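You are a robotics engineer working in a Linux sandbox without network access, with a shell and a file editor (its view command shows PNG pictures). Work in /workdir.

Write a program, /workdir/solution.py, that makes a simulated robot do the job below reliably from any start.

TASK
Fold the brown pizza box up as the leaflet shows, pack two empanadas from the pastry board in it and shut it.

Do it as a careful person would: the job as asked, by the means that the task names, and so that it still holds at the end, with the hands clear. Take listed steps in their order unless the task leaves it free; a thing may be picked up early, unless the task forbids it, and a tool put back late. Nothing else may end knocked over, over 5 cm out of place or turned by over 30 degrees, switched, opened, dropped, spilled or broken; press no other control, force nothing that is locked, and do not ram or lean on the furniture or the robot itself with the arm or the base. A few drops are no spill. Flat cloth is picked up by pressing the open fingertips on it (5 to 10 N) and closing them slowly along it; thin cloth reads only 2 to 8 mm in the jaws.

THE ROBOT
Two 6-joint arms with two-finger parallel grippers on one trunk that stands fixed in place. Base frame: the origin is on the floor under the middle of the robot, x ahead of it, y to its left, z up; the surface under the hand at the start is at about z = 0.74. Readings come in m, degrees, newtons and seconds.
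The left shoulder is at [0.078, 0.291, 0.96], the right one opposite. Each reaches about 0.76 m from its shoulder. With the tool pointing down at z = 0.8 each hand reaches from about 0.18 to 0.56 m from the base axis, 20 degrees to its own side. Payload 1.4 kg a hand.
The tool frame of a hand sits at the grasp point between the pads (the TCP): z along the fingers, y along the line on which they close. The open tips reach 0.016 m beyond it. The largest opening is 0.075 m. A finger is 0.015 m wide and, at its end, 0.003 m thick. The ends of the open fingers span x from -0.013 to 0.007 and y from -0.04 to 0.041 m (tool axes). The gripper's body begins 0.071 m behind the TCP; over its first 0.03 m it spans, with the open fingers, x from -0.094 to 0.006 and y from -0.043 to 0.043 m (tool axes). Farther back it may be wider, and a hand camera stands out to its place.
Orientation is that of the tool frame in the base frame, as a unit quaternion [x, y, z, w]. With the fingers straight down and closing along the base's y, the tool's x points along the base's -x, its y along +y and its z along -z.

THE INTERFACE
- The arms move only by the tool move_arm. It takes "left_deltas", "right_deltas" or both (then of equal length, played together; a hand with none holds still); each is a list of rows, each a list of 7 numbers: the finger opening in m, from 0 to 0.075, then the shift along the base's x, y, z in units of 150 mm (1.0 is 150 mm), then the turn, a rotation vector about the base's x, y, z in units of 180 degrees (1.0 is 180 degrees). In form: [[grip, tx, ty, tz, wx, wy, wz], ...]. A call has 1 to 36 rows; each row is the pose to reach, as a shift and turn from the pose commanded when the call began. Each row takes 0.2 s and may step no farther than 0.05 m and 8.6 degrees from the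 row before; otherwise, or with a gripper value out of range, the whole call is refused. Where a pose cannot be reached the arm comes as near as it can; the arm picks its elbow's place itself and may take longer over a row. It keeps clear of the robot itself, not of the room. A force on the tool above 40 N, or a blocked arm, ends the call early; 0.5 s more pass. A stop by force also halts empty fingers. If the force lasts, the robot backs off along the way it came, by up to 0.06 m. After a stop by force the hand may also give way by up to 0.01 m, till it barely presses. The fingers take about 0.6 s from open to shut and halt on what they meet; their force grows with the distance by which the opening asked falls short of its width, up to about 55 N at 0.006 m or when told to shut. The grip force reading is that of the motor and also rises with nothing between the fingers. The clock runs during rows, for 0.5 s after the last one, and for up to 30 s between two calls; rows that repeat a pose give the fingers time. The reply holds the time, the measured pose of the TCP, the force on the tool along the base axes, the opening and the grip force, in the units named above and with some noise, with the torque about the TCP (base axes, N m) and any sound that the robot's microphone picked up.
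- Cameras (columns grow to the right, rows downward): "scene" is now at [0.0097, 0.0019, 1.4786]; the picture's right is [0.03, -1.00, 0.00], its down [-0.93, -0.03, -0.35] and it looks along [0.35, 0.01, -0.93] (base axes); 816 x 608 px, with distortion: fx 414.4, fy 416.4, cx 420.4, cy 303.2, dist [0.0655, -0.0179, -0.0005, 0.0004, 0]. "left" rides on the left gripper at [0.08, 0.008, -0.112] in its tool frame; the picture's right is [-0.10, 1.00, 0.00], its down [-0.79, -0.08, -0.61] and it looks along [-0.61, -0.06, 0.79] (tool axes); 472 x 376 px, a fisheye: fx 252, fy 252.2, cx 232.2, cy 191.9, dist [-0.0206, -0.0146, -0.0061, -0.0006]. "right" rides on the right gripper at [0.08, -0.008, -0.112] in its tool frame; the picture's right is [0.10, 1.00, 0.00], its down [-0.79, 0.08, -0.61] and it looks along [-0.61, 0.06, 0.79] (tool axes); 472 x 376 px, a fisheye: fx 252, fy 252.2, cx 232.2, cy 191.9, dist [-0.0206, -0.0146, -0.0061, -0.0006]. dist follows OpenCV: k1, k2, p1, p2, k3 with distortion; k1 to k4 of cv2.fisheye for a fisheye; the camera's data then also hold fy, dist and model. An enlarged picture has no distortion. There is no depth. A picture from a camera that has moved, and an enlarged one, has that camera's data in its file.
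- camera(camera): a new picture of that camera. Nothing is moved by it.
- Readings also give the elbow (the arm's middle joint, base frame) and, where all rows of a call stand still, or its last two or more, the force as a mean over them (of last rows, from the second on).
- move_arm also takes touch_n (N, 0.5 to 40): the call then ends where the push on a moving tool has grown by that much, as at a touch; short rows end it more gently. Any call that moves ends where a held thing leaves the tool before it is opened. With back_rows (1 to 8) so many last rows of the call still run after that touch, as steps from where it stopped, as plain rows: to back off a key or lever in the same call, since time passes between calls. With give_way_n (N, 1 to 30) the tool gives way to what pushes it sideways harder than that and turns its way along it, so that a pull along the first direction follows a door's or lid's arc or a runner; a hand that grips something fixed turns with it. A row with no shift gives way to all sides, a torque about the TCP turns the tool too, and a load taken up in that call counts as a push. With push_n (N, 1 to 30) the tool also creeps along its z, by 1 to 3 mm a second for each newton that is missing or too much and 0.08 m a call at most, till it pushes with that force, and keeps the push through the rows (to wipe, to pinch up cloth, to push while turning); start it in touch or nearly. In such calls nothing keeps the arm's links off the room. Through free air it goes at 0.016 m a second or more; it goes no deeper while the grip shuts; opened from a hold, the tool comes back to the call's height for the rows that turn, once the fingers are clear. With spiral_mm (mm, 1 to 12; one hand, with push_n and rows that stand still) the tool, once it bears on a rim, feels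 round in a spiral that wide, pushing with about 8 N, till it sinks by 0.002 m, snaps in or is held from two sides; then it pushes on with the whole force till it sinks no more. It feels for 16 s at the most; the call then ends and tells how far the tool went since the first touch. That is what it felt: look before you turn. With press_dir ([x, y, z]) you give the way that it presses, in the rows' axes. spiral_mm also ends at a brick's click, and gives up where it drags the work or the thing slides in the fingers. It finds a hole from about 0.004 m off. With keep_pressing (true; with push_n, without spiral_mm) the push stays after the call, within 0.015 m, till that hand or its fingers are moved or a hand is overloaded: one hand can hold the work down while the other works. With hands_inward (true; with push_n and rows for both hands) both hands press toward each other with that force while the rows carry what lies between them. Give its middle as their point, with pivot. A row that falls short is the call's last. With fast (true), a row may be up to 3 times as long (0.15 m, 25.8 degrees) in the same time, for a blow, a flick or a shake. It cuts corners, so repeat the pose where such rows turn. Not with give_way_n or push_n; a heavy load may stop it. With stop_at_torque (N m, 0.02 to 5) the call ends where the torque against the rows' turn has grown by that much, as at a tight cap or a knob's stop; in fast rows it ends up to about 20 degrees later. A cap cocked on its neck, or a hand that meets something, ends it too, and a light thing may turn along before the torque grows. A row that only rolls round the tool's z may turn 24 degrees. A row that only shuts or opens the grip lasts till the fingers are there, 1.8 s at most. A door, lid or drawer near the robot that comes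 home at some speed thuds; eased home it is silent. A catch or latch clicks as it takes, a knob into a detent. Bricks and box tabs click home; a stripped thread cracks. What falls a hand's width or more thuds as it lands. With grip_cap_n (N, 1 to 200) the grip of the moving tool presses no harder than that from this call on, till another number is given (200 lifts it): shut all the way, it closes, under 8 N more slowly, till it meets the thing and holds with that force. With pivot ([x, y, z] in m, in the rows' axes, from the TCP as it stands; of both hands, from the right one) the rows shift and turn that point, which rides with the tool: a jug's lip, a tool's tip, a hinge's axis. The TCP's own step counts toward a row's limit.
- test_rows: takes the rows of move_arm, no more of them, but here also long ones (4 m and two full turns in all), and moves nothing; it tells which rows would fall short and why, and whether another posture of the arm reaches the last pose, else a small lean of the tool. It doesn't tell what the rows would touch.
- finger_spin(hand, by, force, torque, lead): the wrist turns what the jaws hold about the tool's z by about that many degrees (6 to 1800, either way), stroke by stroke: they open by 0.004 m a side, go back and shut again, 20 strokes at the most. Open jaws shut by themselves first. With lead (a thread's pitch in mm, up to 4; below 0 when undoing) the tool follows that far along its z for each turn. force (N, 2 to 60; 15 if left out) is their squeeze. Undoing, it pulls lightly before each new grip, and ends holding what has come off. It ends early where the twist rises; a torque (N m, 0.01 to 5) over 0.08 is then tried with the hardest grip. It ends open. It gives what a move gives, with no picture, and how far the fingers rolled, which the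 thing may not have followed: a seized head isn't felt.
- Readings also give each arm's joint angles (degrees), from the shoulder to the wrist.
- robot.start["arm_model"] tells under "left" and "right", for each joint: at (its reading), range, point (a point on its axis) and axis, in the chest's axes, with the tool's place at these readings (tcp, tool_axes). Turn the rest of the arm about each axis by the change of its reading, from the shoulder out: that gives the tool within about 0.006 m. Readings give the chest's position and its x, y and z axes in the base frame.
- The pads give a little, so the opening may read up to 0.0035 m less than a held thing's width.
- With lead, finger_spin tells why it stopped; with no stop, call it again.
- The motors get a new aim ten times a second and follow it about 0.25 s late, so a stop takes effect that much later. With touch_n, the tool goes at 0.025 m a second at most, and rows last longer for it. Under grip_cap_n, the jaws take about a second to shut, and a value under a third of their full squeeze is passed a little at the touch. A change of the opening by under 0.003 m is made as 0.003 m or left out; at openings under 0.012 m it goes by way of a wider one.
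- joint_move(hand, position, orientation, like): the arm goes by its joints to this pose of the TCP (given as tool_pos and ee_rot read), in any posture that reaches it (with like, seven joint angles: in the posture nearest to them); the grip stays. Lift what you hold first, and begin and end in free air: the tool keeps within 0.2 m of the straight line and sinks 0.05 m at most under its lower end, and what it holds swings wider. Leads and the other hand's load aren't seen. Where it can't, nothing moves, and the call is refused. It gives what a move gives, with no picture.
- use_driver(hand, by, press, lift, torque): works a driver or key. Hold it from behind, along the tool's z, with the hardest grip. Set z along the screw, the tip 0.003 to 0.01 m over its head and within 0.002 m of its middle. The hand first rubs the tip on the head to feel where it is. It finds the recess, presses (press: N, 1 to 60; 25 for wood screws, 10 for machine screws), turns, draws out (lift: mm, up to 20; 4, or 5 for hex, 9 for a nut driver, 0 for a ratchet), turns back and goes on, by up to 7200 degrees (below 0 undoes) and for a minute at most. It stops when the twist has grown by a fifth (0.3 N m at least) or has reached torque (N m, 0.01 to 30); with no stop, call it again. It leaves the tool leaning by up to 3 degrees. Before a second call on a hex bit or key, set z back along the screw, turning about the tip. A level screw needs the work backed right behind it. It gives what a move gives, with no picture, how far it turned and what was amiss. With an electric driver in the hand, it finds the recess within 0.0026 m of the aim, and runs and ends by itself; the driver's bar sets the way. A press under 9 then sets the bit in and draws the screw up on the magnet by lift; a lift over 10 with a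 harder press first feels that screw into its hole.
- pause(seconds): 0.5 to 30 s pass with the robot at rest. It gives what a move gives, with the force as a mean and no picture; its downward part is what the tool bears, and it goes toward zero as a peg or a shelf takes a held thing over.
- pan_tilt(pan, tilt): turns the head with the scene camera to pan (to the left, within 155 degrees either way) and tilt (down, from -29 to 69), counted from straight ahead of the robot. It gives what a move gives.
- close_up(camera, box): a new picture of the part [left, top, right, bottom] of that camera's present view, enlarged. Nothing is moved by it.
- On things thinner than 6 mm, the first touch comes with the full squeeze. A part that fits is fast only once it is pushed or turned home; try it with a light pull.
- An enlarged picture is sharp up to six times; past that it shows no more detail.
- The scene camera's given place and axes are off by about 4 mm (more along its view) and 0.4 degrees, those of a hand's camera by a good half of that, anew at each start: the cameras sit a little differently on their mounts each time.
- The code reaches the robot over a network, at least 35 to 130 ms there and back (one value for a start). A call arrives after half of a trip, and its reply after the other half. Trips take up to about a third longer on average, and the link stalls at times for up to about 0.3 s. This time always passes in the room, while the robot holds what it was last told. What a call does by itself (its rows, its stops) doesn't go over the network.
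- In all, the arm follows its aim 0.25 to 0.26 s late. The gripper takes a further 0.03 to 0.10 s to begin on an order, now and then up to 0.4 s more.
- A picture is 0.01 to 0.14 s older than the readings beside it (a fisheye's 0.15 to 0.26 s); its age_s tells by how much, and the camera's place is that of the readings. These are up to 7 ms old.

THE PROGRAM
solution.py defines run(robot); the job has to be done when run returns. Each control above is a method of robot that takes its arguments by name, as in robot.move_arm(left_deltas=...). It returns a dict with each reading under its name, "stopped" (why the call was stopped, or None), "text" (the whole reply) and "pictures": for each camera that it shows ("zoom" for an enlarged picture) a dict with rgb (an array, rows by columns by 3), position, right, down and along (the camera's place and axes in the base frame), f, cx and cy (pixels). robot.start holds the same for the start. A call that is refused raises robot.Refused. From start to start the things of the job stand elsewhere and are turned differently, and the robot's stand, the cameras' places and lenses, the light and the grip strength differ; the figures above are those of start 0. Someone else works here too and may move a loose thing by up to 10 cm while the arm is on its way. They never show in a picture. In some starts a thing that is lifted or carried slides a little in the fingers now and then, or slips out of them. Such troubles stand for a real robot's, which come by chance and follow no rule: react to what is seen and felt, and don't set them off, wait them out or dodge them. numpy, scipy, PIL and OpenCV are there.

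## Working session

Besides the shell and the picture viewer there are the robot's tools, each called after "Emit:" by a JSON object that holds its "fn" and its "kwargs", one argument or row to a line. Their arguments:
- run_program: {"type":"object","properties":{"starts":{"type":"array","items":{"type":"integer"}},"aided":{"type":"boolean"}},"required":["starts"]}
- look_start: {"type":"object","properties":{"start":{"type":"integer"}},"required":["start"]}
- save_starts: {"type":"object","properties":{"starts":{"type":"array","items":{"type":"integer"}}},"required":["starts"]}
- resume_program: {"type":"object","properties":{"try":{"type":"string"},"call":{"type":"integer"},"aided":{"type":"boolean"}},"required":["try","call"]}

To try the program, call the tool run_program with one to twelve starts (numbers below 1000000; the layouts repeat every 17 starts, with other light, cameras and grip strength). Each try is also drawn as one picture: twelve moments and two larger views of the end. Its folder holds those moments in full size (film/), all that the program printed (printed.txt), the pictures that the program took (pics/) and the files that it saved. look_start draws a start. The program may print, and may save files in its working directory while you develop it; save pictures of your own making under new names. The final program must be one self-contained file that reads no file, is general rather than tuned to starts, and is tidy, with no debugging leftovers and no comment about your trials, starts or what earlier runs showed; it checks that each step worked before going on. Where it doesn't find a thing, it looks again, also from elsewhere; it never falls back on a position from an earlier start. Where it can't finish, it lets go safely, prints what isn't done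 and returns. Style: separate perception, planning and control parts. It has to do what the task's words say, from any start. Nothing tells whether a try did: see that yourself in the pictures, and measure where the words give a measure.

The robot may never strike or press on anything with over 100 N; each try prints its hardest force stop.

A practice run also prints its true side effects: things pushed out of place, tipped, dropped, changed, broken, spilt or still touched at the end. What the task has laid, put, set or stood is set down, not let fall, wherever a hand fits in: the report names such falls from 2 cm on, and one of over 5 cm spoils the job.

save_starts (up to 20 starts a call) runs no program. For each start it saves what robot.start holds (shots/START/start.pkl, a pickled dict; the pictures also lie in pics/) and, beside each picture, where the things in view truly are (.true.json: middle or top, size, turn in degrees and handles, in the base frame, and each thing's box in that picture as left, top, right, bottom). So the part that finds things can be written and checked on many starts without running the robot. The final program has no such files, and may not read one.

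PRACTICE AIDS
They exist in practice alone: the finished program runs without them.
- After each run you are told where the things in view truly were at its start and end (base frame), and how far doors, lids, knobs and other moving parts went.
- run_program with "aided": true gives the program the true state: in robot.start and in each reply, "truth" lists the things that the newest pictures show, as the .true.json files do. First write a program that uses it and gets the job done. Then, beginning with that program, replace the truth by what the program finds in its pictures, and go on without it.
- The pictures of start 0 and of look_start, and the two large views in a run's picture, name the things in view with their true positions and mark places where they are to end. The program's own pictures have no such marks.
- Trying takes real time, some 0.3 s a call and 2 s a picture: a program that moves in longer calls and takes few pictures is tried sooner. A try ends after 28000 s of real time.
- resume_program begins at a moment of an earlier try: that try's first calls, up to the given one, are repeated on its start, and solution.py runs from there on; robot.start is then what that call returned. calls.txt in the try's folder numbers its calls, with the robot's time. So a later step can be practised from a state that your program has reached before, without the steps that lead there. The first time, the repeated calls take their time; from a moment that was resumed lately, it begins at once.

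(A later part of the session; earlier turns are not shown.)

```bash
cd /workdir && cat src/e_strokes.py
```

```text
# ---------------------------------------------------------------------------------------
# Control: the strokes of one hand
# ---------------------------------------------------------------------------------------

def leaning(lean):
    """The rotation that leans an upright thing's top toward (u, v) by so many degrees."""
    return from_rotvec(np.radians([-lean[1], lean[0], 0]))


class Stroke:
    """What one hand does, held with its camera at a bearing from u and its top leaning toward (u, v).

    `keys` are the poses by which the planner judges it; the hand is brought to `hover` before `run`.
    """

    touches = ()        # the panels that the fingers may meet above their tips
    at_food = False

    def __init__(self, hand, box, camera, lean, cost, **details):
        self.hand, self.box, self.camera, self.lean, self.cost = hand, box, camera, np.array(lean, float), cost
        self.__dict__.update(details)

    @property
    def stance(self):
        return type(self), self.hand, round(self.camera / 20), *np.round(self.lean / 8)

    def hover(self):
        return self.keys()[0]

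    def axes(self, tilt=(0, 0)):
        return self.box.axes @ leaning(tilt) @ leaning(self.lean) @ turn(Z, self.camera - 180) @ DOWN

    def tip(self, axes, opening, finger):
        """From the TCP to the end of the finger that lies toward `finger` (u, v), or to between the two."""
        side = 0 if finger is None else np.sign(self.box.axes[:, :2] @ finger @ axes[:, 1])
        return axes @ (TIP + side * opening / 2 * Y)

    def at(self, place, opening=0.0, finger=None, force=(0, 0, 0), rows=0, tilt=(0, 0), grip=None, folds=None,
           torque=(0, 0, 0)):
        """The aim that has that fingertip at a place on the box and pushing with `force`."""
        axes = self.axes(tilt)
        tip, force = self.tip(axes, opening, finger), self.box.axes @ force
        return Aim(self.box.point(place) - tip, axes, opening if grip is None else grip,
                   np.r_[force, cross(tip, force) + self.box.axes @ torque], rows, folds and self.box.folded(folds))

    def bearable(self, bot, wanted):
        """As much of that downward press as the hand, which already presses a little, can keep up."""
        arm = bot.arms[self.hand]
        return np.clip(LASTING_FORCE - arm.force - arm.aim.wrench[2], wanted - 6, wanted)

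    def where(self, bot, finger=None):
        arm = bot.arms[self.hand]
        pose = arm.pose
        return self.box.local(pose.tcp + self.tip(pose.axes, arm.opening, finger))

    def go(self, bot, *aims, **options):
        kept = bot.move({self.hand: aims}, **options)
        note_move(bot, self)
        return kept

    def rise(self, bot, by, **options):
        arm = bot.arms[self.hand]
        self.go(bot, Aim(arm.aim.tcp + arm.headroom(by) * Z, arm.aim.axes, arm.aim.opening), **options)


class Peer(Stroke):
    """Holds the hand's camera over a place."""

    def keys(self):
        return [self.at(self.place, WIDEST)]


class Hold(Stroke):
    """Presses the box down at a spot with the shut fingers."""

    def hover(self):
        return self.at((*self.spot, 80))

    def keys(self):
        return [self.at((*self.spot, CARD), force=(0, 0, -self.force), rows=3)]

    def run(self, bot):
        self.go(bot, self.at((*self.spot, 11)), self.at((*self.spot, CARD), rows=2), *self.keys())


class Drag(Stroke):
    """One of the two hands that slide the box through the places of `way` under their shut fingers."""

    PRESS, SLIDING = 13, 0.45
    level = CARD        # the card's height as this hand feels it

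    def on(self, box, up=0, pull=None, rows=0):
        """The hand leans toward its shoulder as far as it must to reach."""
        reach = box.local(self.shoulder)[:2] - self.spot
        toward = reach / norm(reach)
        lean = self.lean + toward * max(0, (norm(reach) - 470) / 4.3 - self.lean @ toward)
        force = (0, 0, 0) if pull is None else pull @ box.axes - self.PRESS * Z
        aim = Stroke(self.hand, box, self.camera, lean, 0).at((*self.spot, self.level + up), force=force, rows=rows)
        return replace(aim, box=box)

    def pull(self, box, goal):
        """This hand's share of what overcomes the friction under the two pressed panels."""
        spots = np.array([(*self.spot, 0), (*self.partner, 0)])
        feet = np.vstack([spots + 85 * X, spots - 85 * X])
        ways = goal.point(feet) - box.point(feet)
        frictions = self.PRESS * self.SLIDING / 2 * ways / np.maximum(np.linalg.norm(ways, axis=1), 1)[:, None]
        torque = np.cross(box.point(feet) - box.point(spots.mean(0)), frictions).sum(0)
        apart = box.axes @ (spots[0] - spots[1])
        return frictions.sum(0) / 2 + cross(torque, apart) / norm(apart) ** 2

    def keys(self):
        way = [self.box, *self.way]
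        return [self.on(self.box, 72), *(self.on(box, pull=self.pull(*leg)) for leg in zip(way, way[1:]) for box in leg),
                self.on(way[-1], 72)]

    def toward(self, box, goal):
        steps = [box.placed(*place) for place in np.linspace(box.place, goal.place, 2 + int(box.way_to(goal) / 14))]
        aims = [self.on(b, pull=self.pull(a, b), rows=1) for a, b in zip(steps, steps[1:])]
        return [self.on(box, pull=self.pull(*steps[:2]), rows=2), *aims]

    def felt_box(self, bot, partner):
        (a, b), (felt_a, felt_b) = (self.spot, partner.spot), (self.where(bot)[:2], partner.where(bot)[:2])
        turned = np.angle(complex(*(felt_a - felt_b)) / complex(*(a - b)), deg=True)
        origin = (felt_a + felt_b) / 2 - turn(Z, turned)[:2, :2] @ (a + b) / 2
        return self.box.placed(*self.box.point((*origin, 0))[:2], self.box.yaw + turned)

    def run(self, bot, partner):
        both, box, at_rest = (self, partner), self.box, np.zeros(3)
        bot.move({drag.hand: [drag.on(box, 20), drag.on(box, rows=3), drag.on(box, pull=at_rest, rows=3)]
                  for drag in both})
        for drag in both:
            drag.spot, drag.level = drag.where(bot)[:2], drag.where(bot)[2]
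        for goal in self.way:
            lag = np.zeros(3)
            for _ in range(3):
                if box.way_to(goal) > 5:
                    beyond = goal.placed(*goal.place + 0.85 * lag)
                    bot.move({drag.hand: drag.toward(box, beyond) for drag in both})
                    box, self.level, partner.level = self.felt_box(bot, partner), self.where(bot)[2], partner.where(bot)[2]
                    note("   drag", beyond.place, box.place, round(self.level), round(partner.level), _place())
                    lag = np.clip(beyond.place - box.place, (-20, -20, -8), (20, 20, 8))
        bot.move({drag.hand: [drag.on(box, pull=at_rest, rows=3), drag.on(box, 1, rows=3), drag.on(box, 72)]
                  for drag in both})


class Tow(Stroke):
    """Takes the box by the wall that stands at `spot` through the places of `way`."""

    def on_wall(self, box, z, opening, rows=0):
        aim = Stroke(self.hand, box, self.camera, self.lean, 0).at((*self.spot, z), opening, rows=rows)
        return replace(aim, box=box)

    def keys(self):
        return [self.on_wall(self.box, 85, 30), *(self.on_wall(box, 24, 30) for box in (self.box, *self.way)),
                self.on_wall(self.way[-1], 85, 30)]

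    def run(self, bot):
        self.go(bot, self.on_wall(self.box, 24, 30))
        self.go(bot, self.on_wall(self.box, 24, SHUT, 8), cap=12)
        self.go(bot, *(self.on_wall(box, 24, SHUT) for box in self.way), speed=80, spin=15)
        self.go(bot, self.on_wall(self.way[-1], 24, 30, 4), self.on_wall(self.way[-1], 85, 30), cap=NO_CAP)


class FlapStroke(Stroke):
    """A stroke across the crease of `panel`, `aside` from its middle; x counts outward from the crease."""

    def __init__(self, *stance, panel, aside):
        super().__init__(*stance)
        self.panel, self.touches = panel, (panel, "wall top") if panel == "inner wall" else (panel,)
        self.outward, self.length = PANELS[panel].outward[:2], PANELS[panel].length
        self.crease = PANELS[panel].hinge[:2] + aside * np.abs(self.outward[::-1])
        self.slid = 0.0     # how much farther out the crease is felt than it was seen

    @property
    def angle(self):
        return max(self.box.angles[self.panel], 0)

    def across(self, x, z, force=(0, 0), **details):
        return self.at((*self.crease + self.outward * (x + self.slid), z),
                       force=(*self.outward * force[0], force[1]), **details)

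    def felt(self, bot, finger=None):
        place = self.where(bot, finger)
        return (place[:2] - self.crease) @ self.outward - self.slid, place[2]


class Pinch(FlapStroke):
    """One finger presses the card `inset` behind the crease; the other one closes on the flap's edge."""

    def pressing(self, inset, z, roll, opening, rows=0, force=0, grip=None, share=0):
        """`share` is the part of the force that the outer finger bears."""
        return self.across(-inset, z, (0, -force), opening=opening, finger=-self.outward, rows=rows, grip=grip,
                           tilt=-roll * self.outward, torque=share * opening * cross(Z, (*self.outward, 0)))

    def underside(self, inset, angle, radius):
        """A point of the flap as seen from the pressing fingertip."""
        c, s = cos_sin(angle)
        return np.array([inset + radius * c + CARD / 2 * s, radius * s - CARD / 2 * (c + 1)])

    def roll_for(self, inset, angle, overlap=0):
        """The roll at which the closing finger reaches `overlap` past the flap's edge."""
        x, z = self.underside(inset, angle, self.length)
        return np.degrees(atan2(z, x) - asin(min(1, overlap / np.hypot(x, z))))

    def opening_for(self, inset, angle, roll):
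        c, s = cos_sin(roll)
        x, z = self.underside(inset, angle, np.linspace(0, self.length, 90))
        return max((x * c + z * s)[np.r_[(z * c > x * s)[:-1], True]])

    def take_bearings(self, bot, angle):
        """With the edge between the fingers: the true inset."""
        inset = bot.arms[self.hand].opening + 0.7 - self.underside(0, angle, self.length)[0]
        self.slid += inset + self.felt(bot, -self.outward)[0]
        return inset


class FirstLift(Pinch):
    """Takes a flat flap by its edge and rolls the hand, so that the flap stays a little off the table."""

    PRESS, SPAN = 27, 64

    def keys(self):
        inset = 69 - self.length
        return [self.pressing(inset, 70, 0, WIDEST), self.pressing(inset - 11, CARD, -3, WIDEST, force=self.PRESS),
                self.pressing(inset - 11, CARD, 26, WIDEST, force=self.PRESS)]

    def run(self, bot):
        inset, span = 69 - self.length, self.SPAN
        self.go(bot, self.pressing(inset, 10 + self.length * cos_sin(self.angle)[1], -2.5, WIDEST))
        bot.settle(self.hand, 2)
        # Pressing lightly, the inner finger draws the card up to the outer one, which stands on the table.
        self.go(bot, self.pressing(inset, CARD, -2.5, WIDEST, 2), self.pressing(inset, CARD, -2.5, WIDEST, 3, 12, share=5),
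                self.pressing(inset - WIDEST + span, CARD, -2.7, span, 3, 12, share=5))
        inset, press = self.take_bearings(bot, self.angle), self.bearable(bot, self.PRESS)
        self.go(bot, self.pressing(inset, CARD, -2.7, span, 4, press, share=5),
                self.pressing(inset, CARD, -2.7, span, 5, press, SHUT, 5), self.pressing(inset, CARD, -1, span, 2, press, SHUT),
                cap=8)
        if bot.arms[self.hand].opening < self.length + 5:
            raise Setback("the fingers missed the edge")
        inset, aims = self.take_bearings(bot, self.angle), []
        top = max(angle for angle in range(20, 51) if self.roll_for(inset, angle) <= 26)
        for angle in np.linspace(3, top, 6):
            roll = self.roll_for(inset, angle)
            aims.append(self.pressing(inset, CARD, roll, self.opening_for(inset, angle, roll), 1, press, SHUT))
        self.go(bot, *aims, cap=0.85 * press)
        self.go(bot, self.pressing(inset, CARD, roll, WIDEST, 3, 16),
                self.pressing(inset, CARD, 0.6 * roll, WIDEST, 2, 10), self.pressing(inset, 9, 0.3 * roll, WIDEST, 2),
                self.pressing(inset, 70, 0, WIDEST), cap=NO_CAP)


class Curl(Pinch):
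    """Bends a lifted flap further; a wing is then laid right over, so that it stays square."""

    PRESS = 26

    @property
    def inset(self):
        return min(42, 68 - self.underside(0, self.angle, self.length)[0])

    def keys(self):
        return [self.pressing(self.inset, 70, 0, WIDEST),
                *(self.pressing(self.inset, CARD, roll, WIDEST, force=self.PRESS) for roll in (-2, 25))]

    def run(self, bot):
        inset, edge = self.inset, self.underside(0, self.angle, self.length)[1]
        self.go(bot, self.pressing(inset, edge + 14, -2, WIDEST))
        bot.settle(self.hand)
        self.go(bot, *(self.pressing(inset, z, -2, WIDEST, rows, force)
                       for z, rows, force in ((8, 4, 0), (1, 2, 0), (1, 2, 2), (CARD, 2, 12))))
        press = self.bearable(bot, self.PRESS)
        self.go(bot, self.pressing(inset, CARD, -2, WIDEST, 2, press))
        if self.angle < 60:
            self.go(bot, self.pressing(inset, CARD, -2, WIDEST, 1, press, 50),
                    self.pressing(inset, CARD, 0, 69, 7, press, 50), cap=5)
            inset = self.take_bearings(bot, self.angle + 6)
            top, aims = max(angle for angle in range(10, 97) if self.roll_for(inset, angle, edge + 1) < 25), []
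            for angle in np.linspace(self.angle + 6, top, 7)[1:]:
                roll = self.roll_for(inset, angle, edge + 1)
                opening = self.opening_for(inset, angle, roll)
                aims.append(self.pressing(inset, CARD, roll, opening, 2, press, opening - 4))
            self.go(bot, *aims, cap=7)
            if top < 82 or self.panel == "flap":
                self.go(bot, self.pressing(inset, CARD, roll, 72, 3, press),
                        self.pressing(inset, CARD, 10, WIDEST, 2, press / 2), self.pressing(inset, 12, 0, WIDEST, 2),
                        self.pressing(inset, 75, 0, WIDEST), cap=NO_CAP)
                return
        else:
            self.go(bot, self.pressing(inset, CARD, 22, 62, 5, press))
        self.lay_over(bot, inset, press)

    def lay_over(self, bot, inset, press):
        aims = []
        for angle in (110, 125, 140, 155, 176):
            x, z = self.underside(inset, angle, 21)
            roll = min(22, np.degrees(atan2(z, x)))
            opening = self.opening_for(inset, angle, roll)
            aims.append(self.pressing(inset, CARD, roll, opening, 3, press))
        self.go(bot, *aims, cap=10)
        aims = []
        for angle in (160, 135, 120, 105, 90, 72):      # let back gently, or it springs too far
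            x, z = self.underside(0, angle, 25 if aims else 21)
            aims.append(self.across(x, z + CARD, opening=34 if aims else opening, finger=self.outward, rows=3,
                                    tilt=-5 * self.outward))
< truncated lines 306-444 >
...the doubled wall

    def on(self, v, z, opening=0, force=(0, 0), rows=0):
        return self.at((0, v, z), opening, self.INNER, (0, *force), rows)

    def astride(self, z, opening, rows=0):
        return self.at((0, self.MIDDLE, z), opening, rows=rows)

    def pinching(self, z, rows, press=0, roll=0, opening=10, torque=0):
        """Rolled, the inner fingertip takes the inner wall's foot out to the slots and down."""
        return self.at((0, self.MIDDLE + 5, z), opening + 0.5 * roll, self.INNER, (0, -1.5, -press), rows, (0, roll), SHUT,
                       torque=(-torque, 0, 0))

    def under_edge(self, angle, inward, onward, under):
        c, s = cos_sin(angle)
        return self.on(-HALF_V - self.SPAN * c, self.SPAN * s - under, 0,
                       (inward * c + onward * s, onward * c - inward * s), 2)

    def over(self, angle, opening, force, pull=0, radius=31, wall=90, off=0, rows=3):
        """The inner finger on the inner wall, which is curled by `angle`; a pull bends the wall's top first."""
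        (c, s), (half_c, half_s), leaning_out = cos_sin(angle), cos_sin(angle / 2), turn(Z, 90 - wall)[:2, :2]
        v, z = leaning_out @ (WALL_TOP * half_s + radius * s - (3 + off) * c,
                              WALL + WALL_TOP * half_c + radius * c + (2 + off) * s)
        return self.on(v - HALF_V, z + CARD / 2, opening, leaning_out @ (force * c + pull * s, pull * c - force * s), rows)

    def edge(self):
        return self.box.local(self.box.corners()["inner wall"][2:].mean(0))[1:]

    def keys(self):
        v = min(self.box.local(self.box.corners()[name])[:, 1].min() for name in self.touches) - 15
        return [self.on(v, max(85, self.edge()[1] + 25)), self.on(v, 0), self.over(0, 0, 4), self.over(105, 52, 5),
                self.astride(14, 34), self.pinching(self.GRIP, 0, 18, 17, torque=900), self.astride(90, WIDEST)]

    def run(self, bot):
        clicks, (wall, *curls) = bot.clicks, (self.box.angles[name] for name in self.touches)
        if wall + sum(curls) < 60:
            self.raise_by_edge(bot)
            self.roll_over(bot, 0)
        elif wall < 80 or sum(curls) < 160:
            curl = np.clip(sum(curls), 20, 100)
            self.go(bot, self.over(curl, 46, 0, 0, 28, wall, off=16, rows=0))
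            self.go(bot, *(self.over(curl, 46, 3, curl / 45, 28, angle) for angle in np.linspace(wall, 90, 5)))
            self.roll_over(bot, curl)
        else:
            self.go(bot, self.astride(70, 46), self.astride(14, 46))
        for _ in range(2):
            self.seat_tabs(bot)
            if bot.clicks < clicks + 2:
                self.drag_down(bot, clicks + 2)
            if bot.clicks > clicks:
                break
        self.go(bot, self.astride(20, 44, 3), self.astride(90, 44))

    def raise_by_edge(self, bot):
        v, z = self.edge()
        reached, z = np.degrees(atan2(z, -HALF_V - v)), max(z - 12, 0)
        self.go(bot, self.on(v - 14, z + 9))
        bot.settle(self.hand, 1)
        self.go(bot, self.on(v - 14, z, 0, (0, -1.5), 3), self.on(v - 3, z, 0, (2.5, -1.5), 3),
                self.on(v - 3, z, 0, (5 if reached < 15 else 2, 0), 3))
        if reached < 15 and self.where(bot)[1] > v + 15:
            raise Setback("the fingers slid over the edge")
        for part in (((10, 5, 1.2, 6), (18, 5, 1.2, 6), (27, 4, 1.2, 6)), ((38, 3, 1.6, 7), (50, 2, 1.6, 9))):
            if part[-1][0] > reached + 3:
                self.go(bot, *(self.under_edge(*row) for row in part if row[0] > reached + 3))
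                if self.where(bot)[1] > 9 - HALF_V - self.SPAN * cos_sin(part[-1][0])[0]:
                    raise Setback("the fingers slipped off the wall")
        self.go(bot, *(self.under_edge(angle, 1, 2, 12) for angle in (62, 74, 86)))

    def roll_over(self, bot, curl):
        """A wall that leans in swings the ears under the inner wall; easing it outward lets them back."""
        for row in ((20, 0, 3.5), (45, 20, 3.4, 0.2, 28), (68, 40, 3.7, -0.5, 28), (78, 46, 3.7, -1.5, 26),
                    (90, 52, 4.1, 0.5, 28), (105, 52, 4.4, 1.8, 29), (122, 46, 4.6, 1.3, 31)):
            if row[0] > curl:
                self.go(bot, self.over(*row))
        for pull in (-2.5, -4, None):
            if self.where(bot)[2] < 43:
                break
            if pull is None:
                raise Setback("the inner wall does not go down")
            self.go(bot, self.over(85, 46, 2, pull, 26), self.over(105, 46, 4.4, pull / 2, 28), self.over(122, 46, 4.6))
        self.go(bot, self.over(140, 36, 4.7, 0.7, 33), self.over(160, 26, 4, 0, 35))

    def seat_tabs(self, bot):
        """The grip is eased before the hand rolls back, or it would draw the tabs out again."""
        z, arm = self.GRIP, bot.arms[self.hand]
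        for cap in (30, 45):
            self.go(bot, self.pinching(z, 3, -1, opening=14), self.pinching(z, 5, -1), cap=cap)
            if arm.opening < 10.5:
                break
        if arm.opening < 5:
            raise Setback("the wall is not between the fingers")
        for roll, press in ((5, 3), (9, 12), (13, 18), (17, 18), (17, 6)):
            self.go(bot, self.pinching(z, 3, press, roll, torque=900))
        self.go(bot, self.pinching(z, 4, 3, 12), cap=6)
        self.go(bot, self.astride(z, 20, 5), self.astride(z, 34, 4))

    def drag_down(self, bot, clicks):
        """Lets the pinching fingers slide down the doubled wall."""
        self.go(bot, self.astride(27, 24), speed=40)
        self.go(bot, self.pinching(27, 8), cap=12)
        for force in (10, 17, 23):
            self.go(bot, self.pinching(18, 4, force))
            if bot.clicks >= clicks:
                break
        z = self.where(bot)[2]
        self.go(bot, self.pinching(z, 3), self.astride(z, 30, 4), cap=12)


class RaiseLid(Stroke):
    """Takes the lid by a wing and swings it up and back again, which creases the back wall."""

    def __init__(self, *stance, side):
        super().__init__(*stance)
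        self.sign, self.touches = SIDES[side], (side + " wing",)

    def on_wing(self, angle, opening, rows=0, pull=0, up=22):
        c, s = cos_sin(angle)
        force = np.array([0, pull * c - 0.7 * s, pull * s + 0.7 * c]) * (pull > 0)
        return self.at((self.sign * LID_U, HALF_V + 146 * c - up * s, 146 * s + up * c - 6.5), opening,
                       force=force, rows=rows, folds={"back wall": min(angle, 90)} if angle else None)

    def keys(self):
        return [self.on_wing(0, 36, up=88), self.on_wing(0, 36, up=20),
                *(self.on_wing(angle, 10) for angle in (30, 54, 75, 96)), self.on_wing(54, 36, up=70)]

    def run(self, bot):
        self.go(bot, self.on_wing(0, 36, up=20))
        held = self.go(bot, self.on_wing(0, SHUT, 8), cap=7)
        for angles in ((6, 14, 24, 34), (46, 58, 70), (80, 90, 96)):
            held = held and self.go(bot, *(self.on_wing(angle, SHUT, 2, 1) for angle in angles))
        if held:
            self.go(bot, *(self.on_wing(angle, SHUT, 2, pull) for angle, pull in ((88, 1), (76, 0.5), (64, 0), (54, 0))))
        aim = bot.arms[self.hand].aim
        self.go(bot, Aim(aim.tcp, aim.axes, 36, rows=6), cap=NO_CAP)
        self.rise(bot, 80)


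class Carrying(Stroke):
    """Holds an empanada by its long sides. The lean is toward the camera's side, and to the left of that."""

    CARRY = 80

    def __init__(self, hand, box, camera, lean, cost, **details):
        super().__init__(hand, box, camera, turn(Z, camera)[:2, :2] @ lean, cost, **details)
        self.grasp = lean
        self.tips_up = 4.5 + 25 * abs(cos_sin(lean[1])[1])


class Place(Carrying):
    """Sets the empanada down along the box, at `spot`."""

    def over(self, up, opening, rows=0):
        return self.at((*self.spot, CARD + self.tips_up + up), opening, rows=rows)

    def hover(self):
        return self.over(self.CARRY - 7, SHUT)

    def keys(self):
        return [self.over(self.CARRY - 7, 56), self.over(0, 56)]

    def run(self, bot):
        if not self.go(bot, self.over(4, SHUT), speed=80):
            raise Setback("the empanada slipped")
        bot.settle(self.hand)
        opening = bot.arms[self.hand].opening + 9
        self.go(bot, self.over(-1, SHUT, 2), self.over(-1, opening, 4))
        self.go(bot, self.over(68, opening), speed=80, cap=NO_CAP)


class Fetch(Carrying):
    """Takes an empanada gently and carries it to where `place` begins; its bearing counts in the room."""

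    at_food = True

    def around(self, up, opening, rows=0):
        axes = leaning(self.lean) @ turn(Z, self.camera - 180) @ DOWN
        return Aim(np.r_[self.empanada.middle, self.empanada.foot + self.tips_up + up] - axes @ TIP, axes, opening,
                   rows=rows)

    def lifted(self):
        return self.around(self.box.origin[2] + self.CARRY - 4 - self.empanada.foot, SHUT)

    def keys(self):
        start, end = self.lifted(), self.place.hover()
        rotation = to_rotvec(end.axes @ start.axes.T)
        return [self.around(65, WIDEST), self.around(0, WIDEST),
                *(Aim(start.tcp + t * (end.tcp - start.tcp), from_rotvec(t * rotation) @ start.axes, 44)
                  for t in (0, 0.2, 0.4, 0.6, 0.8)), *self.place.keys()]

    def aim_at(self, empanada):
        self.empanada, self.camera = empanada, self.camera + wrap(2 * (empanada.yaw - self.camera)) / 2
        self.lean = turn(Z, self.camera)[:2, :2] @ self.grasp

    def holds(self, bot):
        arm = bot.arms[self.hand]
        return arm.aim.opening == SHUT and 28 < arm.opening < 62

    def run(self, bot):
        self.go(bot, self.around(36, WIDEST))
        bot.settle(self.hand)
        self.go(bot, self.around(0, WIDEST), speed=80)
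        bot.settle(self.hand, 2)
        self.go(bot, self.around(0, SHUT, 12), cap=3)
        if not self.holds(bot):
            self.let_go(bot)
            raise Setback("the empanada is not in the fingers")
        for aim, speed in ((self.lifted(), 80), (self.place.hover(), 120)):
            if not (self.go(bot, aim, speed=speed, cap=4) and self.holds(bot)):
                raise Setback("the empanada slipped")

    def put_back(self, bot):
        if self.go(bot, self.lifted(), self.around(1, SHUT), speed=100):
            self.let_go(bot)

    def let_go(self, bot):
        self.go(bot, self.around(0, WIDEST, 4), self.around(65, WIDEST))


class LidPush(Stroke):
    """The shut fingers lead the lid over by its edge, hold it ajar close to its crease, and press it home.

    Its `swing` is the lid's angle to the table: 0 flat open, 180 shut.
    """

    touches = ("lid", "flap")
    AJAR, NEAR, OVERLAP = 156, 55, 26

    def on(self, swing, along=None, force=(0, 0), rows=0, off=0, up=0):
        first = self.box.swing
        wall = np.interp(swing, (first, max(first + 20, 90)), (self.box.angles["back wall"], 90))
        lid, finger = np.array([cos_sin(swing), cos_sin(max(swing, 90 - self.lean[1]))])
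        v, z = ((HALF_V, CARD / 2 + up) + WALL * np.array(cos_sin(wall)) + 3 * np.array(cos_sin(swing - 90))
                + (along * lid if along else LID_LENGTH * lid - self.OVERLAP * finger)
                + off * np.array(cos_sin(max(swing - 90, 0))))
        return self.at((0, v, z), force=(0, *force), rows=rows, folds={"back wall": wall, "lid": swing - wall})

    def holding(self, swing, press, against=0, rows=3):
        return self.on(swing, self.NEAR, (-0.5 - against, -press), rows)

    def keys(self):
        first = self.box.swing
        return [self.on(first, off=30, up=45), self.on(first, off=22), self.on(max(first, 90), force=(-1, 0)),
                self.on(152, force=(-1, -2)), self.holding(self.AJAR, 3, 2), self.holding(180, 16, 2)]

    def run(self, bot, tuck):
        if self.box.swing < 168:
            self.lead_over(bot)
            tuck.push_in(bot, self, self.hold_ajar(bot))
        else:
            self.go(bot, self.holding(self.AJAR, 0, rows=0))
        self.go(bot, self.holding(178, 12, 1, 4), self.holding(180, 16, 2, 4), self.holding(180, 16, 2))
        self.go(bot, self.holding(180, 0, rows=4), self.holding(170, 0), self.on(170, self.NEAR, up=50))

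    def lead_over(self, bot):
        first = self.box.swing
        self.go(bot, self.on(first, off=22))
        self.go(bot, *(self.on(swing, force=(-0.9, -np.interp(swing, (90, 125), (0, 1.3))), rows=2 + (swing > 90))
                       for swing in np.arange(first, 130, 12)), self.on(max(first, 130), force=(-0.9, -1.3), rows=2))
        for press in (1.3, 3, 5):
            self.go(bot, self.on(150, force=(-0.9, -press), rows=7))
            if self.where(bot)[2] < 118:
                return
        raise Setback("a wing is caught on a side")

    def hold_ajar(self, bot):
        """Returns the press that holds the lid there."""
        press, height = 1.5, WALL + 1.5 * CARD + self.NEAR * cos_sin(self.AJAR)[1]
        self.go(bot, self.holding(self.AJAR, press, -1, 10))
        for _ in range(2):
            press = np.clip(press + 0.4 * (self.where(bot)[2] - height), -2, 5)
            self.go(bot, self.holding(self.AJAR, press))
        return press


class Tuck(Stroke):
    """The shut fingers stand before the box, so that it cannot slide; then they guide the lid's flap in."""

    touches = (*FrontWall.touches, "flap")

    def on(self, v, z, force=0, rows=0, back=0, up=0):
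        return self.at((0, v, z), force=(0, force, up), rows=rows, tilt=(0, -back))

    def hover(self):
        return self.on(-110, 85, back=15)

    def keys(self):
        return [*[self.on(-82, 32, back=15)] * 4, self.on(-58, 54, 4), self.on(-66, 50, 3)]

    def run(self, bot):
        self.go(bot, self.on(-98, 34, back=15), self.on(-82, 32, back=15))

    def push_in(self, bot, lid, press):
        def both(v, z, force, swing, press, up=0):
            bot.move({self.hand: [self.on(v + slid(), z, force, 4, up=up)],
                      lid.hand: [lid.holding(swing, press, 0.55 * force, 4)]})
            note_move(bot, self)
            note_move(bot, lid)

        def slid():
            return max(0, lid.where(bot)[1] - anchor)

        anchor = lid.where(bot)[1]
        edge = self.box.folded({"back wall": 90, "lid": lid.AJAR - 90}).corners()["flap"][2]
        top = max(self.box.local(edge)[2] - 20, 54)
        self.go(bot, self.on(-94, 40, back=15), self.on(-97, top))
        bot.settle(self.hand, 1)
        note_tuck(self)
        for v, share, force in ((-80, 0.1, 0.8), (-68, 0.6, 2), (-58, 1, 3)):
            both(v, top + share * (54 - top), force, lid.AJAR, press + share)
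        while self.where(bot)[1] - slid() < -62 and force < 7:
            force += 1
            both(-58, 54, force, lid.AJAR, press + 1)
        both(-60, 50, force, 165, 5)
        both(-63, 50, force, 172, 10, up=1)     # the flap would drag the fingers down into the box
        both(-65, 50, force, 175, 14, up=1.5)
        both(-68, 56, 1.5, 177, 16, up=1.5)
        self.go(bot, self.on(-76, 58, rows=4), self.on(-110, 70))
```

```bash
cd /workdir && sed -n 304,446p src/e_strokes.py
```

```text
            aims.append(self.across(x, z + CARD, opening=34 if aims else opening, finger=self.outward, rows=3,
                                    tilt=-5 * self.outward))
        self.go(bot, *aims)
        self.rise(bot, 55, cap=NO_CAP)


class Sweep(FlapStroke):
    """The shut fingers catch a lifted side, raise it and press it well over, so that it stays upright."""

    FLEX = 0.1      # the hand reads lower than it is by so many mm for each newton

    def __init__(self, *stance, **details):
        super().__init__(*stance, **details)
        self.touches += tuple(name for name in PANELS if PANELS[name].parent == self.panel)
        self.radius, self.peak = 0.72 * self.length, 153 if self.angle > 70 else 149

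    @staticmethod
    def push(angle, inward, onward):
        c, s = cos_sin(angle)
        return -inward * c - onward * s, -inward * s + onward * c

    def at_edge(self, angle, under, force, rows):
        c, s = cos_sin(angle)
        return self.across(self.length * c + 4, self.length * s - under, force, rows=rows)

    def on_arc(self, angle, force, rows=0):
        c, s = cos_sin(angle)
        return self.across(self.radius * c + 3 * s, 2 + self.radius * s - 2 * c, self.push(max(angle - 8, 78), 0, force),
                           rows=rows)

    def keys(self):
        return [self.across(self.length + 14, 75), self.across(self.length + 14, 2), self.at_edge(45, 11, (-8, -1), 0),
                self.on_arc(110, 6), self.on_arc(142, 6), self.across(-28, 18, (-7, -20)), self.across(16, 80)]

    def reached(self, bot, force=0):
        x, z = self.felt(bot)
        if x < 15 and np.hypot(x, z) > self.length + 6:
            raise Setback("the fingers slipped off the side")
        return np.degrees(acos(min(1, (x - 4) / self.length)) if x > 4 else atan2(z + self.FLEX * force - 3, x - 3))

    def run(self, bot):
        self.catch_edge(bot)
        self.swing_over(bot)
        for force in (8, 11, 14, 17, 20):
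            self.go(bot, self.across(-28.4, 18.3, (-min(0.55 * force, 7), -force), rows=3))
            if self.reached(bot, force) > self.peak:
                break
        r = self.radius
        self.go(bot, self.across(-0.7 * r, 0.8 * r, (0, -1), rows=2), self.across(-0.3 * r, r, rows=3),
                self.across(14, r, rows=3), self.across(16, 80))

    def catch_edge(self, bot):
        x, z = self.length * np.array(cos_sin(self.angle))
        under = min(max(z, 6), 11)
        z = max(z - under, 0)
        self.go(bot, self.across(x + 14, z + 9))
        bot.settle(self.hand, 1)
        self.go(bot, self.across(x + 14, z, (0, -1.5), rows=3), self.across(x + 3, z, (-2.5, -1.5), rows=3),
                self.across(x + 3, z, (-6 if self.angle < 25 else -2.5, 0), rows=3))
        if self.angle < 25 and self.felt(bot)[0] < x - 16:
            raise Setback("the fingers slid over the edge")
        for angles in ((22, 34), (46, 58)):
            if angles[-1] > self.angle + 4:
                self.go(bot, *(self.at_edge(angle, under, self.push(angle, 6 * min(1, (85 - angle) / 45), 2.8), 2)
                               for angle in angles if angle > self.angle + 4))
        for force in (3.3, 5, 6.5, 8) if self.angle < 66 else ():
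            self.go(bot, self.at_edge(70, under, (-force, -1), 3))
            if self.reached(bot) > 52:
                break

    def swing_over(self, bot):
        force, goal = 3.9, None
        for _ in range(8):
            angle = self.reached(bot)
            if goal:    # what the hand still lags tells how much force was missing
                stiffness = 0.17 + 0.33 * cos_sin(angle)[0] ** 2
                force = np.clip(force + 0.6 * np.radians(goal - angle) * self.radius * stiffness, 1, 6.5)
            if angle > 124:
                return self.go(bot, *[self.on_arc(142, force + 1, 3)] * 2)
            goal = min(angle + 26, 134)
            self.go(bot, self.on_arc(goal, force, 3))
        raise Setback("the side does not go over")


class EarFold(Stroke):
    """The shut fingers swing an ear in, low at its foot, and on till it nearly lies along its side.

    The hand turns along with the ear, by at most `swivel` to either side of its bearing.
    """

    def __init__(self, *stance, side, end, swivel):
        super().__init__(*stance)
        self.side, self.ear, self.swivel = side + " side", f"{side} {end} ear", swivel
        self.signs = np.array([SIDES[side], 1 if end == "back" else -1])
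        self.first = min(self.box.angles[self.ear] - 18, 50)

    def behind(self, angle, z=11, scoop=14, rows=2):
        c, s = cos_sin(angle)
        along, onward = self.signs * (-s, c), self.signs * (-c, -s)
        place = self.signs * (HALF_U, SIDE_V) + (PANELS[self.ear].length - 13) * along - 4 * onward
        camera = self.camera + np.clip(self.signs.prod() * (angle - 90), -self.swivel, self.swivel)
        return Stroke(self.hand, self.box, camera, self.lean, 0).at(
            (*place, z), force=(*onward * (angle > max(0, self.first)), 0), rows=rows, tilt=-scoop * onward,
            folds={self.ear: max(angle, self.first + 18) + 4, self.side: 88})

    def keys(self):
        return [self.behind(self.first, 85, 0, 0), *map(self.behind, (self.first, 20, 55, 90, 130, 168)),
                self.behind(65, 85, 0, 0)]

    def run(self, bot):
        self.go(bot, self.behind(self.first, rows=0))
        bot.settle(self.hand, 1)
        self.go(bot, *map(self.behind, np.linspace(self.first, 90, 7)[1:]))
        self.go(bot, *map(self.behind, np.linspace(90, 168, 5)[1:]))
        self.go(bot, *map(self.behind, (145, 120, 95, 75)), self.behind(65, 85, 0, 0))


class Straighten(FlapStroke):
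    """Pushes a side that has sagged back upright."""

    def __init__(self, *stance, **details):
        super().__init__(*stance, **details)
        self.touches = ()

    def keys(self):
        upright = {self.panel: 92}
        return [self.across(34, 80), self.across(30, 32), self.across(4, 32, (-3, 0), folds=upright)]

    def run(self, bot):
        self.go(bot, self.across(30, 32), self.across(4.5, 32, rows=3), self.across(1.5, 32, (-3, 0), rows=3))
        self.go(bot, self.across(5.5, 32, rows=3), self.across(18, 34, rows=3), self.across(18, 85))


class FrontWall(Stroke):
    """Rolls the front wall up and the inner wall over it, and presses its tabs into their slots."""

    touches = ("front wall", "wall top", "inner wall")
    INNER = np.array([0, 1])
    MIDDLE = -73        # of the finished wall
    SPAN = 91           # from the floor's crease to the free edge
    GRIP = 16           # how high the fingertips pinch the doubled wall

    def on(self, v, z, opening=0, force=(0, 0), rows=0):
```

```bash
cd /workdir && cat src/f_planning.py src/c_kinematics.py
```

```text
# ---------------------------------------------------------------------------------------
# Planning: how to hold the hands, how to get them there, and where the box has to lie
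# ---------------------------------------------------------------------------------------

def stances(cameras, leans_u, leans_v):
    """All (camera, lean, cost); the first value of each list is the best one."""
    return [(camera, (u, v), abs(camera - cameras[0]) / 60 + np.hypot(u - leans_u[0], v - leans_v[0]) / 20)
            for camera in cameras for u in leans_u for v in leans_v if np.hypot(u, v) <= 46]


def level_stances(cameras, leans):
    """Stances that keep both fingertips at one height: they lean toward the camera's side, or away."""
    return [(camera, lean * np.array(cos_sin(camera)), 0.3 * i + abs(lean - leans[0]) / 15)
            for i, camera in enumerate(cameras) for lean in leans]


def holders(hand, box, spots, force):
    sign = 1 if hand == "left" else -1
    cameras = (135, 90, 180, 240) if hand == "left" else (230, 120, 180, 270, 320)
    return [Hold(hand, box, camera, lean, cost + 0.3 * i, spot=spot, force=force) for i, spot in enumerate(spots)
            for camera, lean, cost in stances(cameras, (0, -20, 15), (10 * sign, 25 * sign))]


class Planner:
    """`spare` is 1 when planning ahead, for a box that may yet end up a little off, and else 0."""

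    IDEAL = np.array([385, 90, 8])
    PLACES = np.array(list(itertools.product(range(250, 500, 15), range(-30, 241, 30), range(-25, 56, 10))))
    PARK = {"left": (260, 450, 980), "right": (260, -450, 980)}

    def __init__(self, arms):
        self.arms, self.surroundings = arms, None

    def shapes(self, stroke, spare):
        """The arm at each of the stroke's keys, as it will be and as it is commanded; None if one won't do."""
        arm, keys = self.arms[stroke.hand], stroke.keys()
        aims, postures = [stroke.hover(), *keys] if type(stroke).hover is not Stroke.hover else keys, []
        for aim in aims:
            q = arm.chain.joints(aim.tcp, aim.axes)
            postures.append(q)
            if not (arm.allows(q, 4 + 2 * spare) and arm.allows(arm.pushing(q, aim.wrench), 2 + 2 * spare)):
                return None
        shapes = []
        for aim, q in zip(aims, postures):
            shape, asked = both = arm.shapes(q, aim.opening, aim.wrench)
            if (min(shape.shelf_gap + 8, asked.shelf_gap) < 8 * spare
                    or not self.surroundings.clear_of(shape.hand, 8 + 6 * spare, stroke.at_food)
                    or not self.surroundings.on_table(shape.hand, 5 * spare)
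                    or (aim.box or stroke.box).distance(shape.above_tips, stroke.touches) < 0.8):
                return None
            shapes.append(both)
        return shapes[-len(keys):]

    def choose(self, teams, spare=0):
        """The cheapest strokes, one for each role of a team, that reach and keep clear of everything."""
        shapes = lru_cache(None)(lambda stroke: self.shapes(stroke, spare))
        teams = [team for team in teams if all(any(map(shapes, role)) for role in team)]
        choices = sorted((strokes for team in teams for strokes in itertools.product(*team)),
                         key=lambda strokes: sum(stroke.cost for stroke in strokes))
        best, widest = None, 10 + 4 * spare
        for strokes in itertools.islice((strokes for strokes in choices if all(map(shapes, strokes))), 400):
            if len(strokes) == 1:
                return strokes
            first, second = map(shapes, strokes)
            gap = np.inf
            for a, b in reversed(list(itertools.zip_longest(first, second, fillvalue=second[-1]))):
                gap = min(gap, *(p.gap(q) for p, q in zip(a, b)))
                if gap < widest:
                    break
            if gap >= 18:
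                return strokes
            if gap > widest:
                best, widest = strokes, gap
        return best

    def route(self, hand, aim, box):
        """Goals that take a hand, which is already clear of the box, to an aim."""
        arm, still = self.arms[hand], self.arms[other(hand)]
        still = still.shapes(*still.goal)
        start, end = arm.goal[0], arm.chain.joints(aim.tcp, aim.axes)
        if not arm.allows(end, 1.5):
            raise NoWay(f"the {hand} hand cannot reach")

        def moved(q, up=0, swing=0):
            linkage = arm.chain.linkage(q + swing * np.radians(25 if hand == "left" else -25) * np.eye(6)[0])
            return np.clip(arm.chain.joints(linkage.tcp + up * Z, linkage.axes), *(arm.chain.limits + [0.1, -0.1]).T
                           + arm.offsets)

        def room(q):
            shape, asked = arm.shapes(q, max(aim.opening, arm.opening))
            return np.array([min(shape.gap(still[0]), asked.gap(still[1])) - 20, box.distance(shape.hand) - 15,
                             min(shape.shelf_gap + 8, asked.shelf_gap),
                             shape.hand[:, 2].min() - box.origin[2] - 55,
                             0 if self.surroundings is None or self.surroundings.clear_of(shape.hand, 8) else -20])

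        middle, needed, best = (start + end) / 2, np.minimum(np.minimum(room(start), room(end)), 0), (-np.inf, None)
        for vias in ([], [moved(middle, 70)], [moved(end, 60)], [moved(start, 80), moved(end, 80)], [moved(end, 0, 1)],
                     [moved(start, 0, 1), moved(end, 0, 1)], [moved(start, 80, 1), moved(end, 80, 1)],
                     [moved(start, 150), moved(end, 150)], [moved(start, 150, 1), moved(end, 150)]):
            path = []
            for a, b in zip([start, *vias], [*vias, end]):
                length = norm(arm.chain.linkage(b).tcp - arm.chain.linkage(a).tcp)
                rows = 1 + int(max(length / 36, np.abs(b - a).max() / 0.11))
                path += [a + t * (b - a) for t in (easing(rows) if b is end else np.arange(1, rows + 1) / rows)]
            best = max(best, (min((room(q) - needed).min() for q in path), path), key=lambda pair: pair[0])
            if best[0] > -3:
                break
        note("route", hand, round(best[0]), len(best[1])) if best[0] <= -3 else None
        if best[0] < -10:
            raise NoWay(f"no free way for the {hand} hand")
        return [(q, aim.opening, NO_WRENCH) for q in best[1]]

    def lies_free(self, box, margin, overhang=0):
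        """Whether the box's floor is on the known table, and all of the box clear of other things."""
        corners = box.corners()
        rim = np.vstack([np.linspace(c, np.roll(c, 1, 0), 8).reshape(-1, 3) for c in corners.values()])
        return (self.surroundings.on_table(corners["floor"], margin - overhang)
                and self.surroundings.clear_of(rim, margin))

    def way(self, box, goal):
        """The strokes that move the box to the goal."""
        (x, y, yaw), (goal_x, goal_y, goal_yaw) = box.place, goal.place
        for via in ([], [box.placed(goal_x, goal_y, yaw)], [box.placed(x, y, goal_yaw)], [box.placed(x, goal_y, yaw)]):
            way = [box, *via, goal]
            if all(self.lies_free(box.placed(*a.place + t * (b.place - a.place)), 0, overhang=25)
                   for a, b in zip(way, way[1:]) for t in (0.25, 0.5, 0.75, 1)):
                strokes = self.choose(self.movers(box, way[1:]))
                if strokes:
                    return strokes
        return None

    def movers(self, box, way):
        """A wall that stands is a handle; else two hands press on panels that lie flat."""
        tows = []
        if box.angles["inner wall"] > 80:
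            tows += [Tow("right", box, *stance, way=way, spot=(0, FrontWall.MIDDLE), touches=FrontWall.touches)
                     for stance in level_stances((180,), (10, 0, 22, 32))]
        for side, sign in SIDES.items():
            sag = 90 - box.angles[side + " side"]
            if sag < 22:
                tows += [Tow(hand, box, camera, lean + (sign * sag, 0), cost + 1, way=way,
                             spot=(sign * (HALF_U + 0.4 * sag), 0), touches=(side + " side",))
                         for hand, cameras in zip(HANDS, ((90, 270), (270, 90)))
                         for camera, lean, cost in level_stances(cameras, (0, 12, 25, -10))]
        teams = [(tows,)]
        for i, spots in enumerate([(98, -98), (160, -30), (35, -98), (200, 20)]):
            if (spots[0] < HALF_V or box.angles["back wall"] < 6) and (spots[1] > -HALF_V or box.angles["front wall"] < 6):
                teams.append([[Drag(hand, box, camera, lean, cost + 3 + i / 3, way=way, spot=(0, v), partner=(0, partner),
                                    shoulder=self.arms[hand].chain.base)
                               for camera, lean, cost in stances(180 - sign * np.array([90, 45, 0]), (0, 15),
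                                                                 sign * np.array([15, 30]))]
                              for hand, sign, v, partner in zip(HANDS, (1, -1), spots, spots[::-1])])
        return teams

    def relocation(self, box, needs):
        """The strokes that bring the box to where the longest run of the coming needs can be met.

        A need is a function that gives the teams for a box, and the creases' angles at that time.
        """
        weights = np.array([1, 0.7, 2.5])
        costs = (np.linalg.norm((self.PLACES - self.IDEAL) * weights, axis=1)
                 + 0.4 * np.linalg.norm((self.PLACES - box.place) * weights, axis=1))
        for spare in (1, 0):
            best, most, patience = None, 0, 120
            for place in self.PLACES[np.argsort(costs)]:
                goal = box.placed(*place)

                def met(index):
                    teams, angles = needs[index]
                    state = goal.folded(angles)
                    return self.lies_free(state, 8 + 6 * spare) and self.choose(teams(state), spare)

                if not self.lies_free(goal, 8):
                    continue
                strokes = all(map(met, range(most, -1, -1))) and self.way(box, goal)
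                if strokes:
                    best, most = strokes, next((i for i in range(most + 1, len(needs)) if not met(i)), len(needs))
                patience -= bool(best)
                if most == len(needs) or not patience:
                    break
            if best:
                note("relocation", best, best[0].way[-1].place, "spare", spare, "serves", most, "of", len(needs))
                return best
        return None


# ---------------------------------------------------------------------------------------
# The arms' kinematics and shape
# ---------------------------------------------------------------------------------------

class Chain:
    """The six joints of an arm: swing, shoulder, elbow, wrist pitch, wrist yaw and roll."""

    def __init__(self, start, hand):
        model, used = start["arm_model"][hand], [0, 1, 3, 4, 5, 6]
        chest = np.array(start["chest position"])
        points, axes = 1000 * (np.array(model["point"])[used] + chest), np.array(model["axis"])[used]
        tcp, tool = 1000 * (np.array(model["tcp"]) + chest), np.array(model["tool_axes"]).T
        wrist = points[4] + axes[4] * ((points[5] - points[4]) @ axes[4])
        self.base = np.r_[points[0, :2], points[1, 2]]
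        self.lengths = np.linalg.norm(np.diff([self.base, *points[1:4], wrist], axis=0), axis=1).tolist()
        self.wrist = (wrist - tcp) @ tool
        q = self.joints(tcp, tool)
        signs = np.sign((self.linkage(q).joint_axes * axes).sum(1))
        travel = np.radians(np.array(model["range"]) - np.array(model["at"])[:, None])[used]
        self.limits = np.sort(q[:, None] + signs[:, None] * travel, axis=1)
        self.limits[2, 0] = np.radians(8)       # a straighter elbow is too near its dead point

    def joints(self, tcp, axes):
        """The joint angles for this pose of the tool; beyond reach, those of the stretched arm."""
        offset, upper, fore, drop = self.lengths
        wrist = tcp + axes @ self.wrist - self.base
        swing = atan2(wrist[1], wrist[0])
        out, across = np.array([[cos(swing), sin(swing), 0], [-sin(swing), cos(swing), 0]])
        x, z = axes[:, 0], axes[:, 2]
        pitch = atan2(z @ out, z[2]) % (2 * np.pi)
        far, high = wrist @ out - offset - drop * sin(pitch), wrist[2] - drop * cos(pitch)
        elbow = acos(max(-1, min(1, (far ** 2 + high ** 2 - upper ** 2 - fore ** 2) / (2 * upper * fore))))
        shoulder = atan2(far, high) - atan2(fore * sin(elbow), upper + fore * cos(elbow))
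        yaw_axis = sin(pitch) * Z - cos(pitch) * out
        yaw, roll = asin(max(-1, min(1, z @ across))), atan2(x @ cross(z, yaw_axis), -(x @ yaw_axis))
        return np.array([swing, shoulder, elbow, pitch - shoulder - elbow, yaw, roll])

    def linkage(self, q):
        out, across = np.array([[cos(q[0]), sin(q[0]), 0], [-sin(q[0]), cos(q[0]), 0]])
        points = [self.base]
        for length, pitch in zip(self.lengths, (np.pi / 2, q[1], q[1] + q[2], q[1] + q[2] + q[3])):
            along = sin(pitch) * out + cos(pitch) * Z
            points.append(points[-1] + length * along)
        yaw_axis, z = cross(along, across), along * cos(q[4]) + across * sin(q[4])
        x = cross(z, yaw_axis) * sin(q[5]) - yaw_axis * cos(q[5])
        axes = np.array([x, cross(z, x), z]).T
        return Linkage(points[-1] - axes @ self.wrist, axes, np.array(points + points[-1:]),
                       np.array([Z, across, across, across, yaw_axis, -z]))


@dataclass
class Linkage:
    tcp: np.ndarray
    axes: np.ndarray
    joint_points: np.ndarray
    joint_axes: np.ndarray

    def torques(self, wrench):
        """At the joints, for a force and a torque that the tool exerts at its TCP."""
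        return (self.joint_axes * (np.cross(self.tcp - self.joint_points, wrench[:3]) + wrench[3:])).sum(1)

    def loads(self):
        """About what the arm's own weight puts on each joint, in N m."""
        _, shoulder, elbow, pitch, wrist, _ = self.joint_points
        places = np.array([(shoulder + elbow) / 2, elbow, (elbow + pitch) / 2, pitch,
                           wrist + 39.5 * self.joint_axes[4], self.tcp + self.axes @ (-40, 0, -110)])
        masses, last_joint = np.array([1.0, 0.5, 0.6, 0.4, 0.4, 0.9]), np.array([1, 1, 2, 2, 3, 5])
        levers = (np.cross(places[None] - self.joint_points[:, None], -Z) * self.joint_axes[:, None]).sum(2)
        return 0.0098 * (levers * masses * (last_joint >= np.arange(6)[:, None])).sum(1)


def _shell(*spans):
    grid = np.stack(np.meshgrid(*(np.linspace(a, b, int(np.ceil((b - a) / 12)) + 1) for a, b in spans)), -1)
    outer = np.ones(grid.shape[:3], bool)
    outer[1:-1, 1:-1, 1:-1] = False
    return grid[outer]


def _finger():
    depths, backs, thicknesses = np.array([(0, 1, 2), (12, -7, 3.5), (24, -18, 5), (36, -33, 8),
                                           (48, -52, 13), (60, -74, 18), (72, -94, 22), (84, -94, 22)]).T
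    points = []
    for depth in (*range(0, 48, 4), 48, 60, 72, 84):
        back, thickness = np.interp(depth, depths, backs), np.interp(depth, depths, thicknesses)
        for x in np.linspace(back, 6, 2 + int((6 - back) / (5 if depth < 48 else 12))):
            points += [(x, 0, TIP[2] - depth), (x, thickness, TIP[2] - depth)]
    return np.array(points)


# In the tool's axes: the end of the shut fingers, one finger, and the rest of the hand.
TIP = np.array([3.5, 0, 16.0])
FINGER = _finger()
PALM = _shell((-92, 4), (-43, 43), (-97, -66))
CAMERA = np.vstack([_shell((66, 102), (-20, 20), (-142, -106)), _shell((-10, 66), (-10, 10), (-146, -126))])
WIDEST = 75.0
SHELF_FRONT, SHELF_LEVELS = 160.0, (790.0, 955.0)       # the shelf on the robot's trunk


class Shape:
    """An arm in one posture: points on its hand, and balls that cover its links and motors."""

    RADII = np.r_[[38] * 6, 60, [36] * 6, 48, 41, 36, 36, 41, 31, 31]

    def __init__(self, linkage, opening):
        self.linkage = linkage
        finger = FINGER + (0, max(opening, 0) / 2, 0)
        finger[:, 1] = np.minimum(finger[:, 1], 60 + 0.2 * finger[:, 0])
        self.local = np.vstack([finger, finger * (1, -1, 1), PALM, CAMERA])
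        self.hand = self.local @ linkage.axes.T + linkage.tcp

    @cached_property
    def balls(self):
        (_, shoulder, elbow, pitch, wrist, _), axes = self.linkage.joint_points, self.linkage.joint_axes
        bulge = cross(pitch - elbow, axes[1]) / norm(pitch - elbow)
        return np.vstack([np.linspace(shoulder, elbow, 7), np.linspace(elbow + 45 * bulge, pitch + 12 * bulge, 8)[1:-1],
                          np.linspace(pitch, wrist, 3), wrist + np.outer((35, 64), axes[4]),
                          wrist - np.outer((30, 55), axes[5])])

    @cached_property
    def tree(self):
        return cKDTree(self.hand)

    @property
    def above_tips(self):
        return self.hand[self.local[:, 2] < TIP[2] - 14]

    @property
    def shelf_gap(self):
        x, _, z = np.vstack([self.hand, self.balls[-7:]]).T
        beside = np.maximum(np.maximum(SHELF_LEVELS[0] - z, z - SHELF_LEVELS[1]), 0)
        gaps = np.where(beside > 0, np.hypot(np.maximum(x - SHELF_FRONT, 0), beside), x - SHELF_FRONT)
        return min(gaps[:-7].min(), (gaps[-7:] - self.RADII[-7:]).min())

    def gap(self, other):
        return min(self.tree.query(other.hand, distance_upper_bound=40)[0].min(),
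                   (self.tree.query(other.balls)[0] - self.RADII).min(),
                   (other.tree.query(self.balls)[0] - self.RADII).min(),
                   (np.linalg.norm(self.balls[:, None] - other.balls, axis=2) - self.RADII[:, None] - self.RADII).min())

    def solids(self):
        """Convex pieces that cover the arm: fingers and palm first."""
        cuts = np.cumsum([len(FINGER), len(FINGER), len(PALM)])
        cube = np.array(list(itertools.product((-1.1, 1.1), repeat=3)))
        return np.split(self.hand, cuts) + [ball + radius * cube for ball, radius in zip(self.balls, self.RADII)]
```

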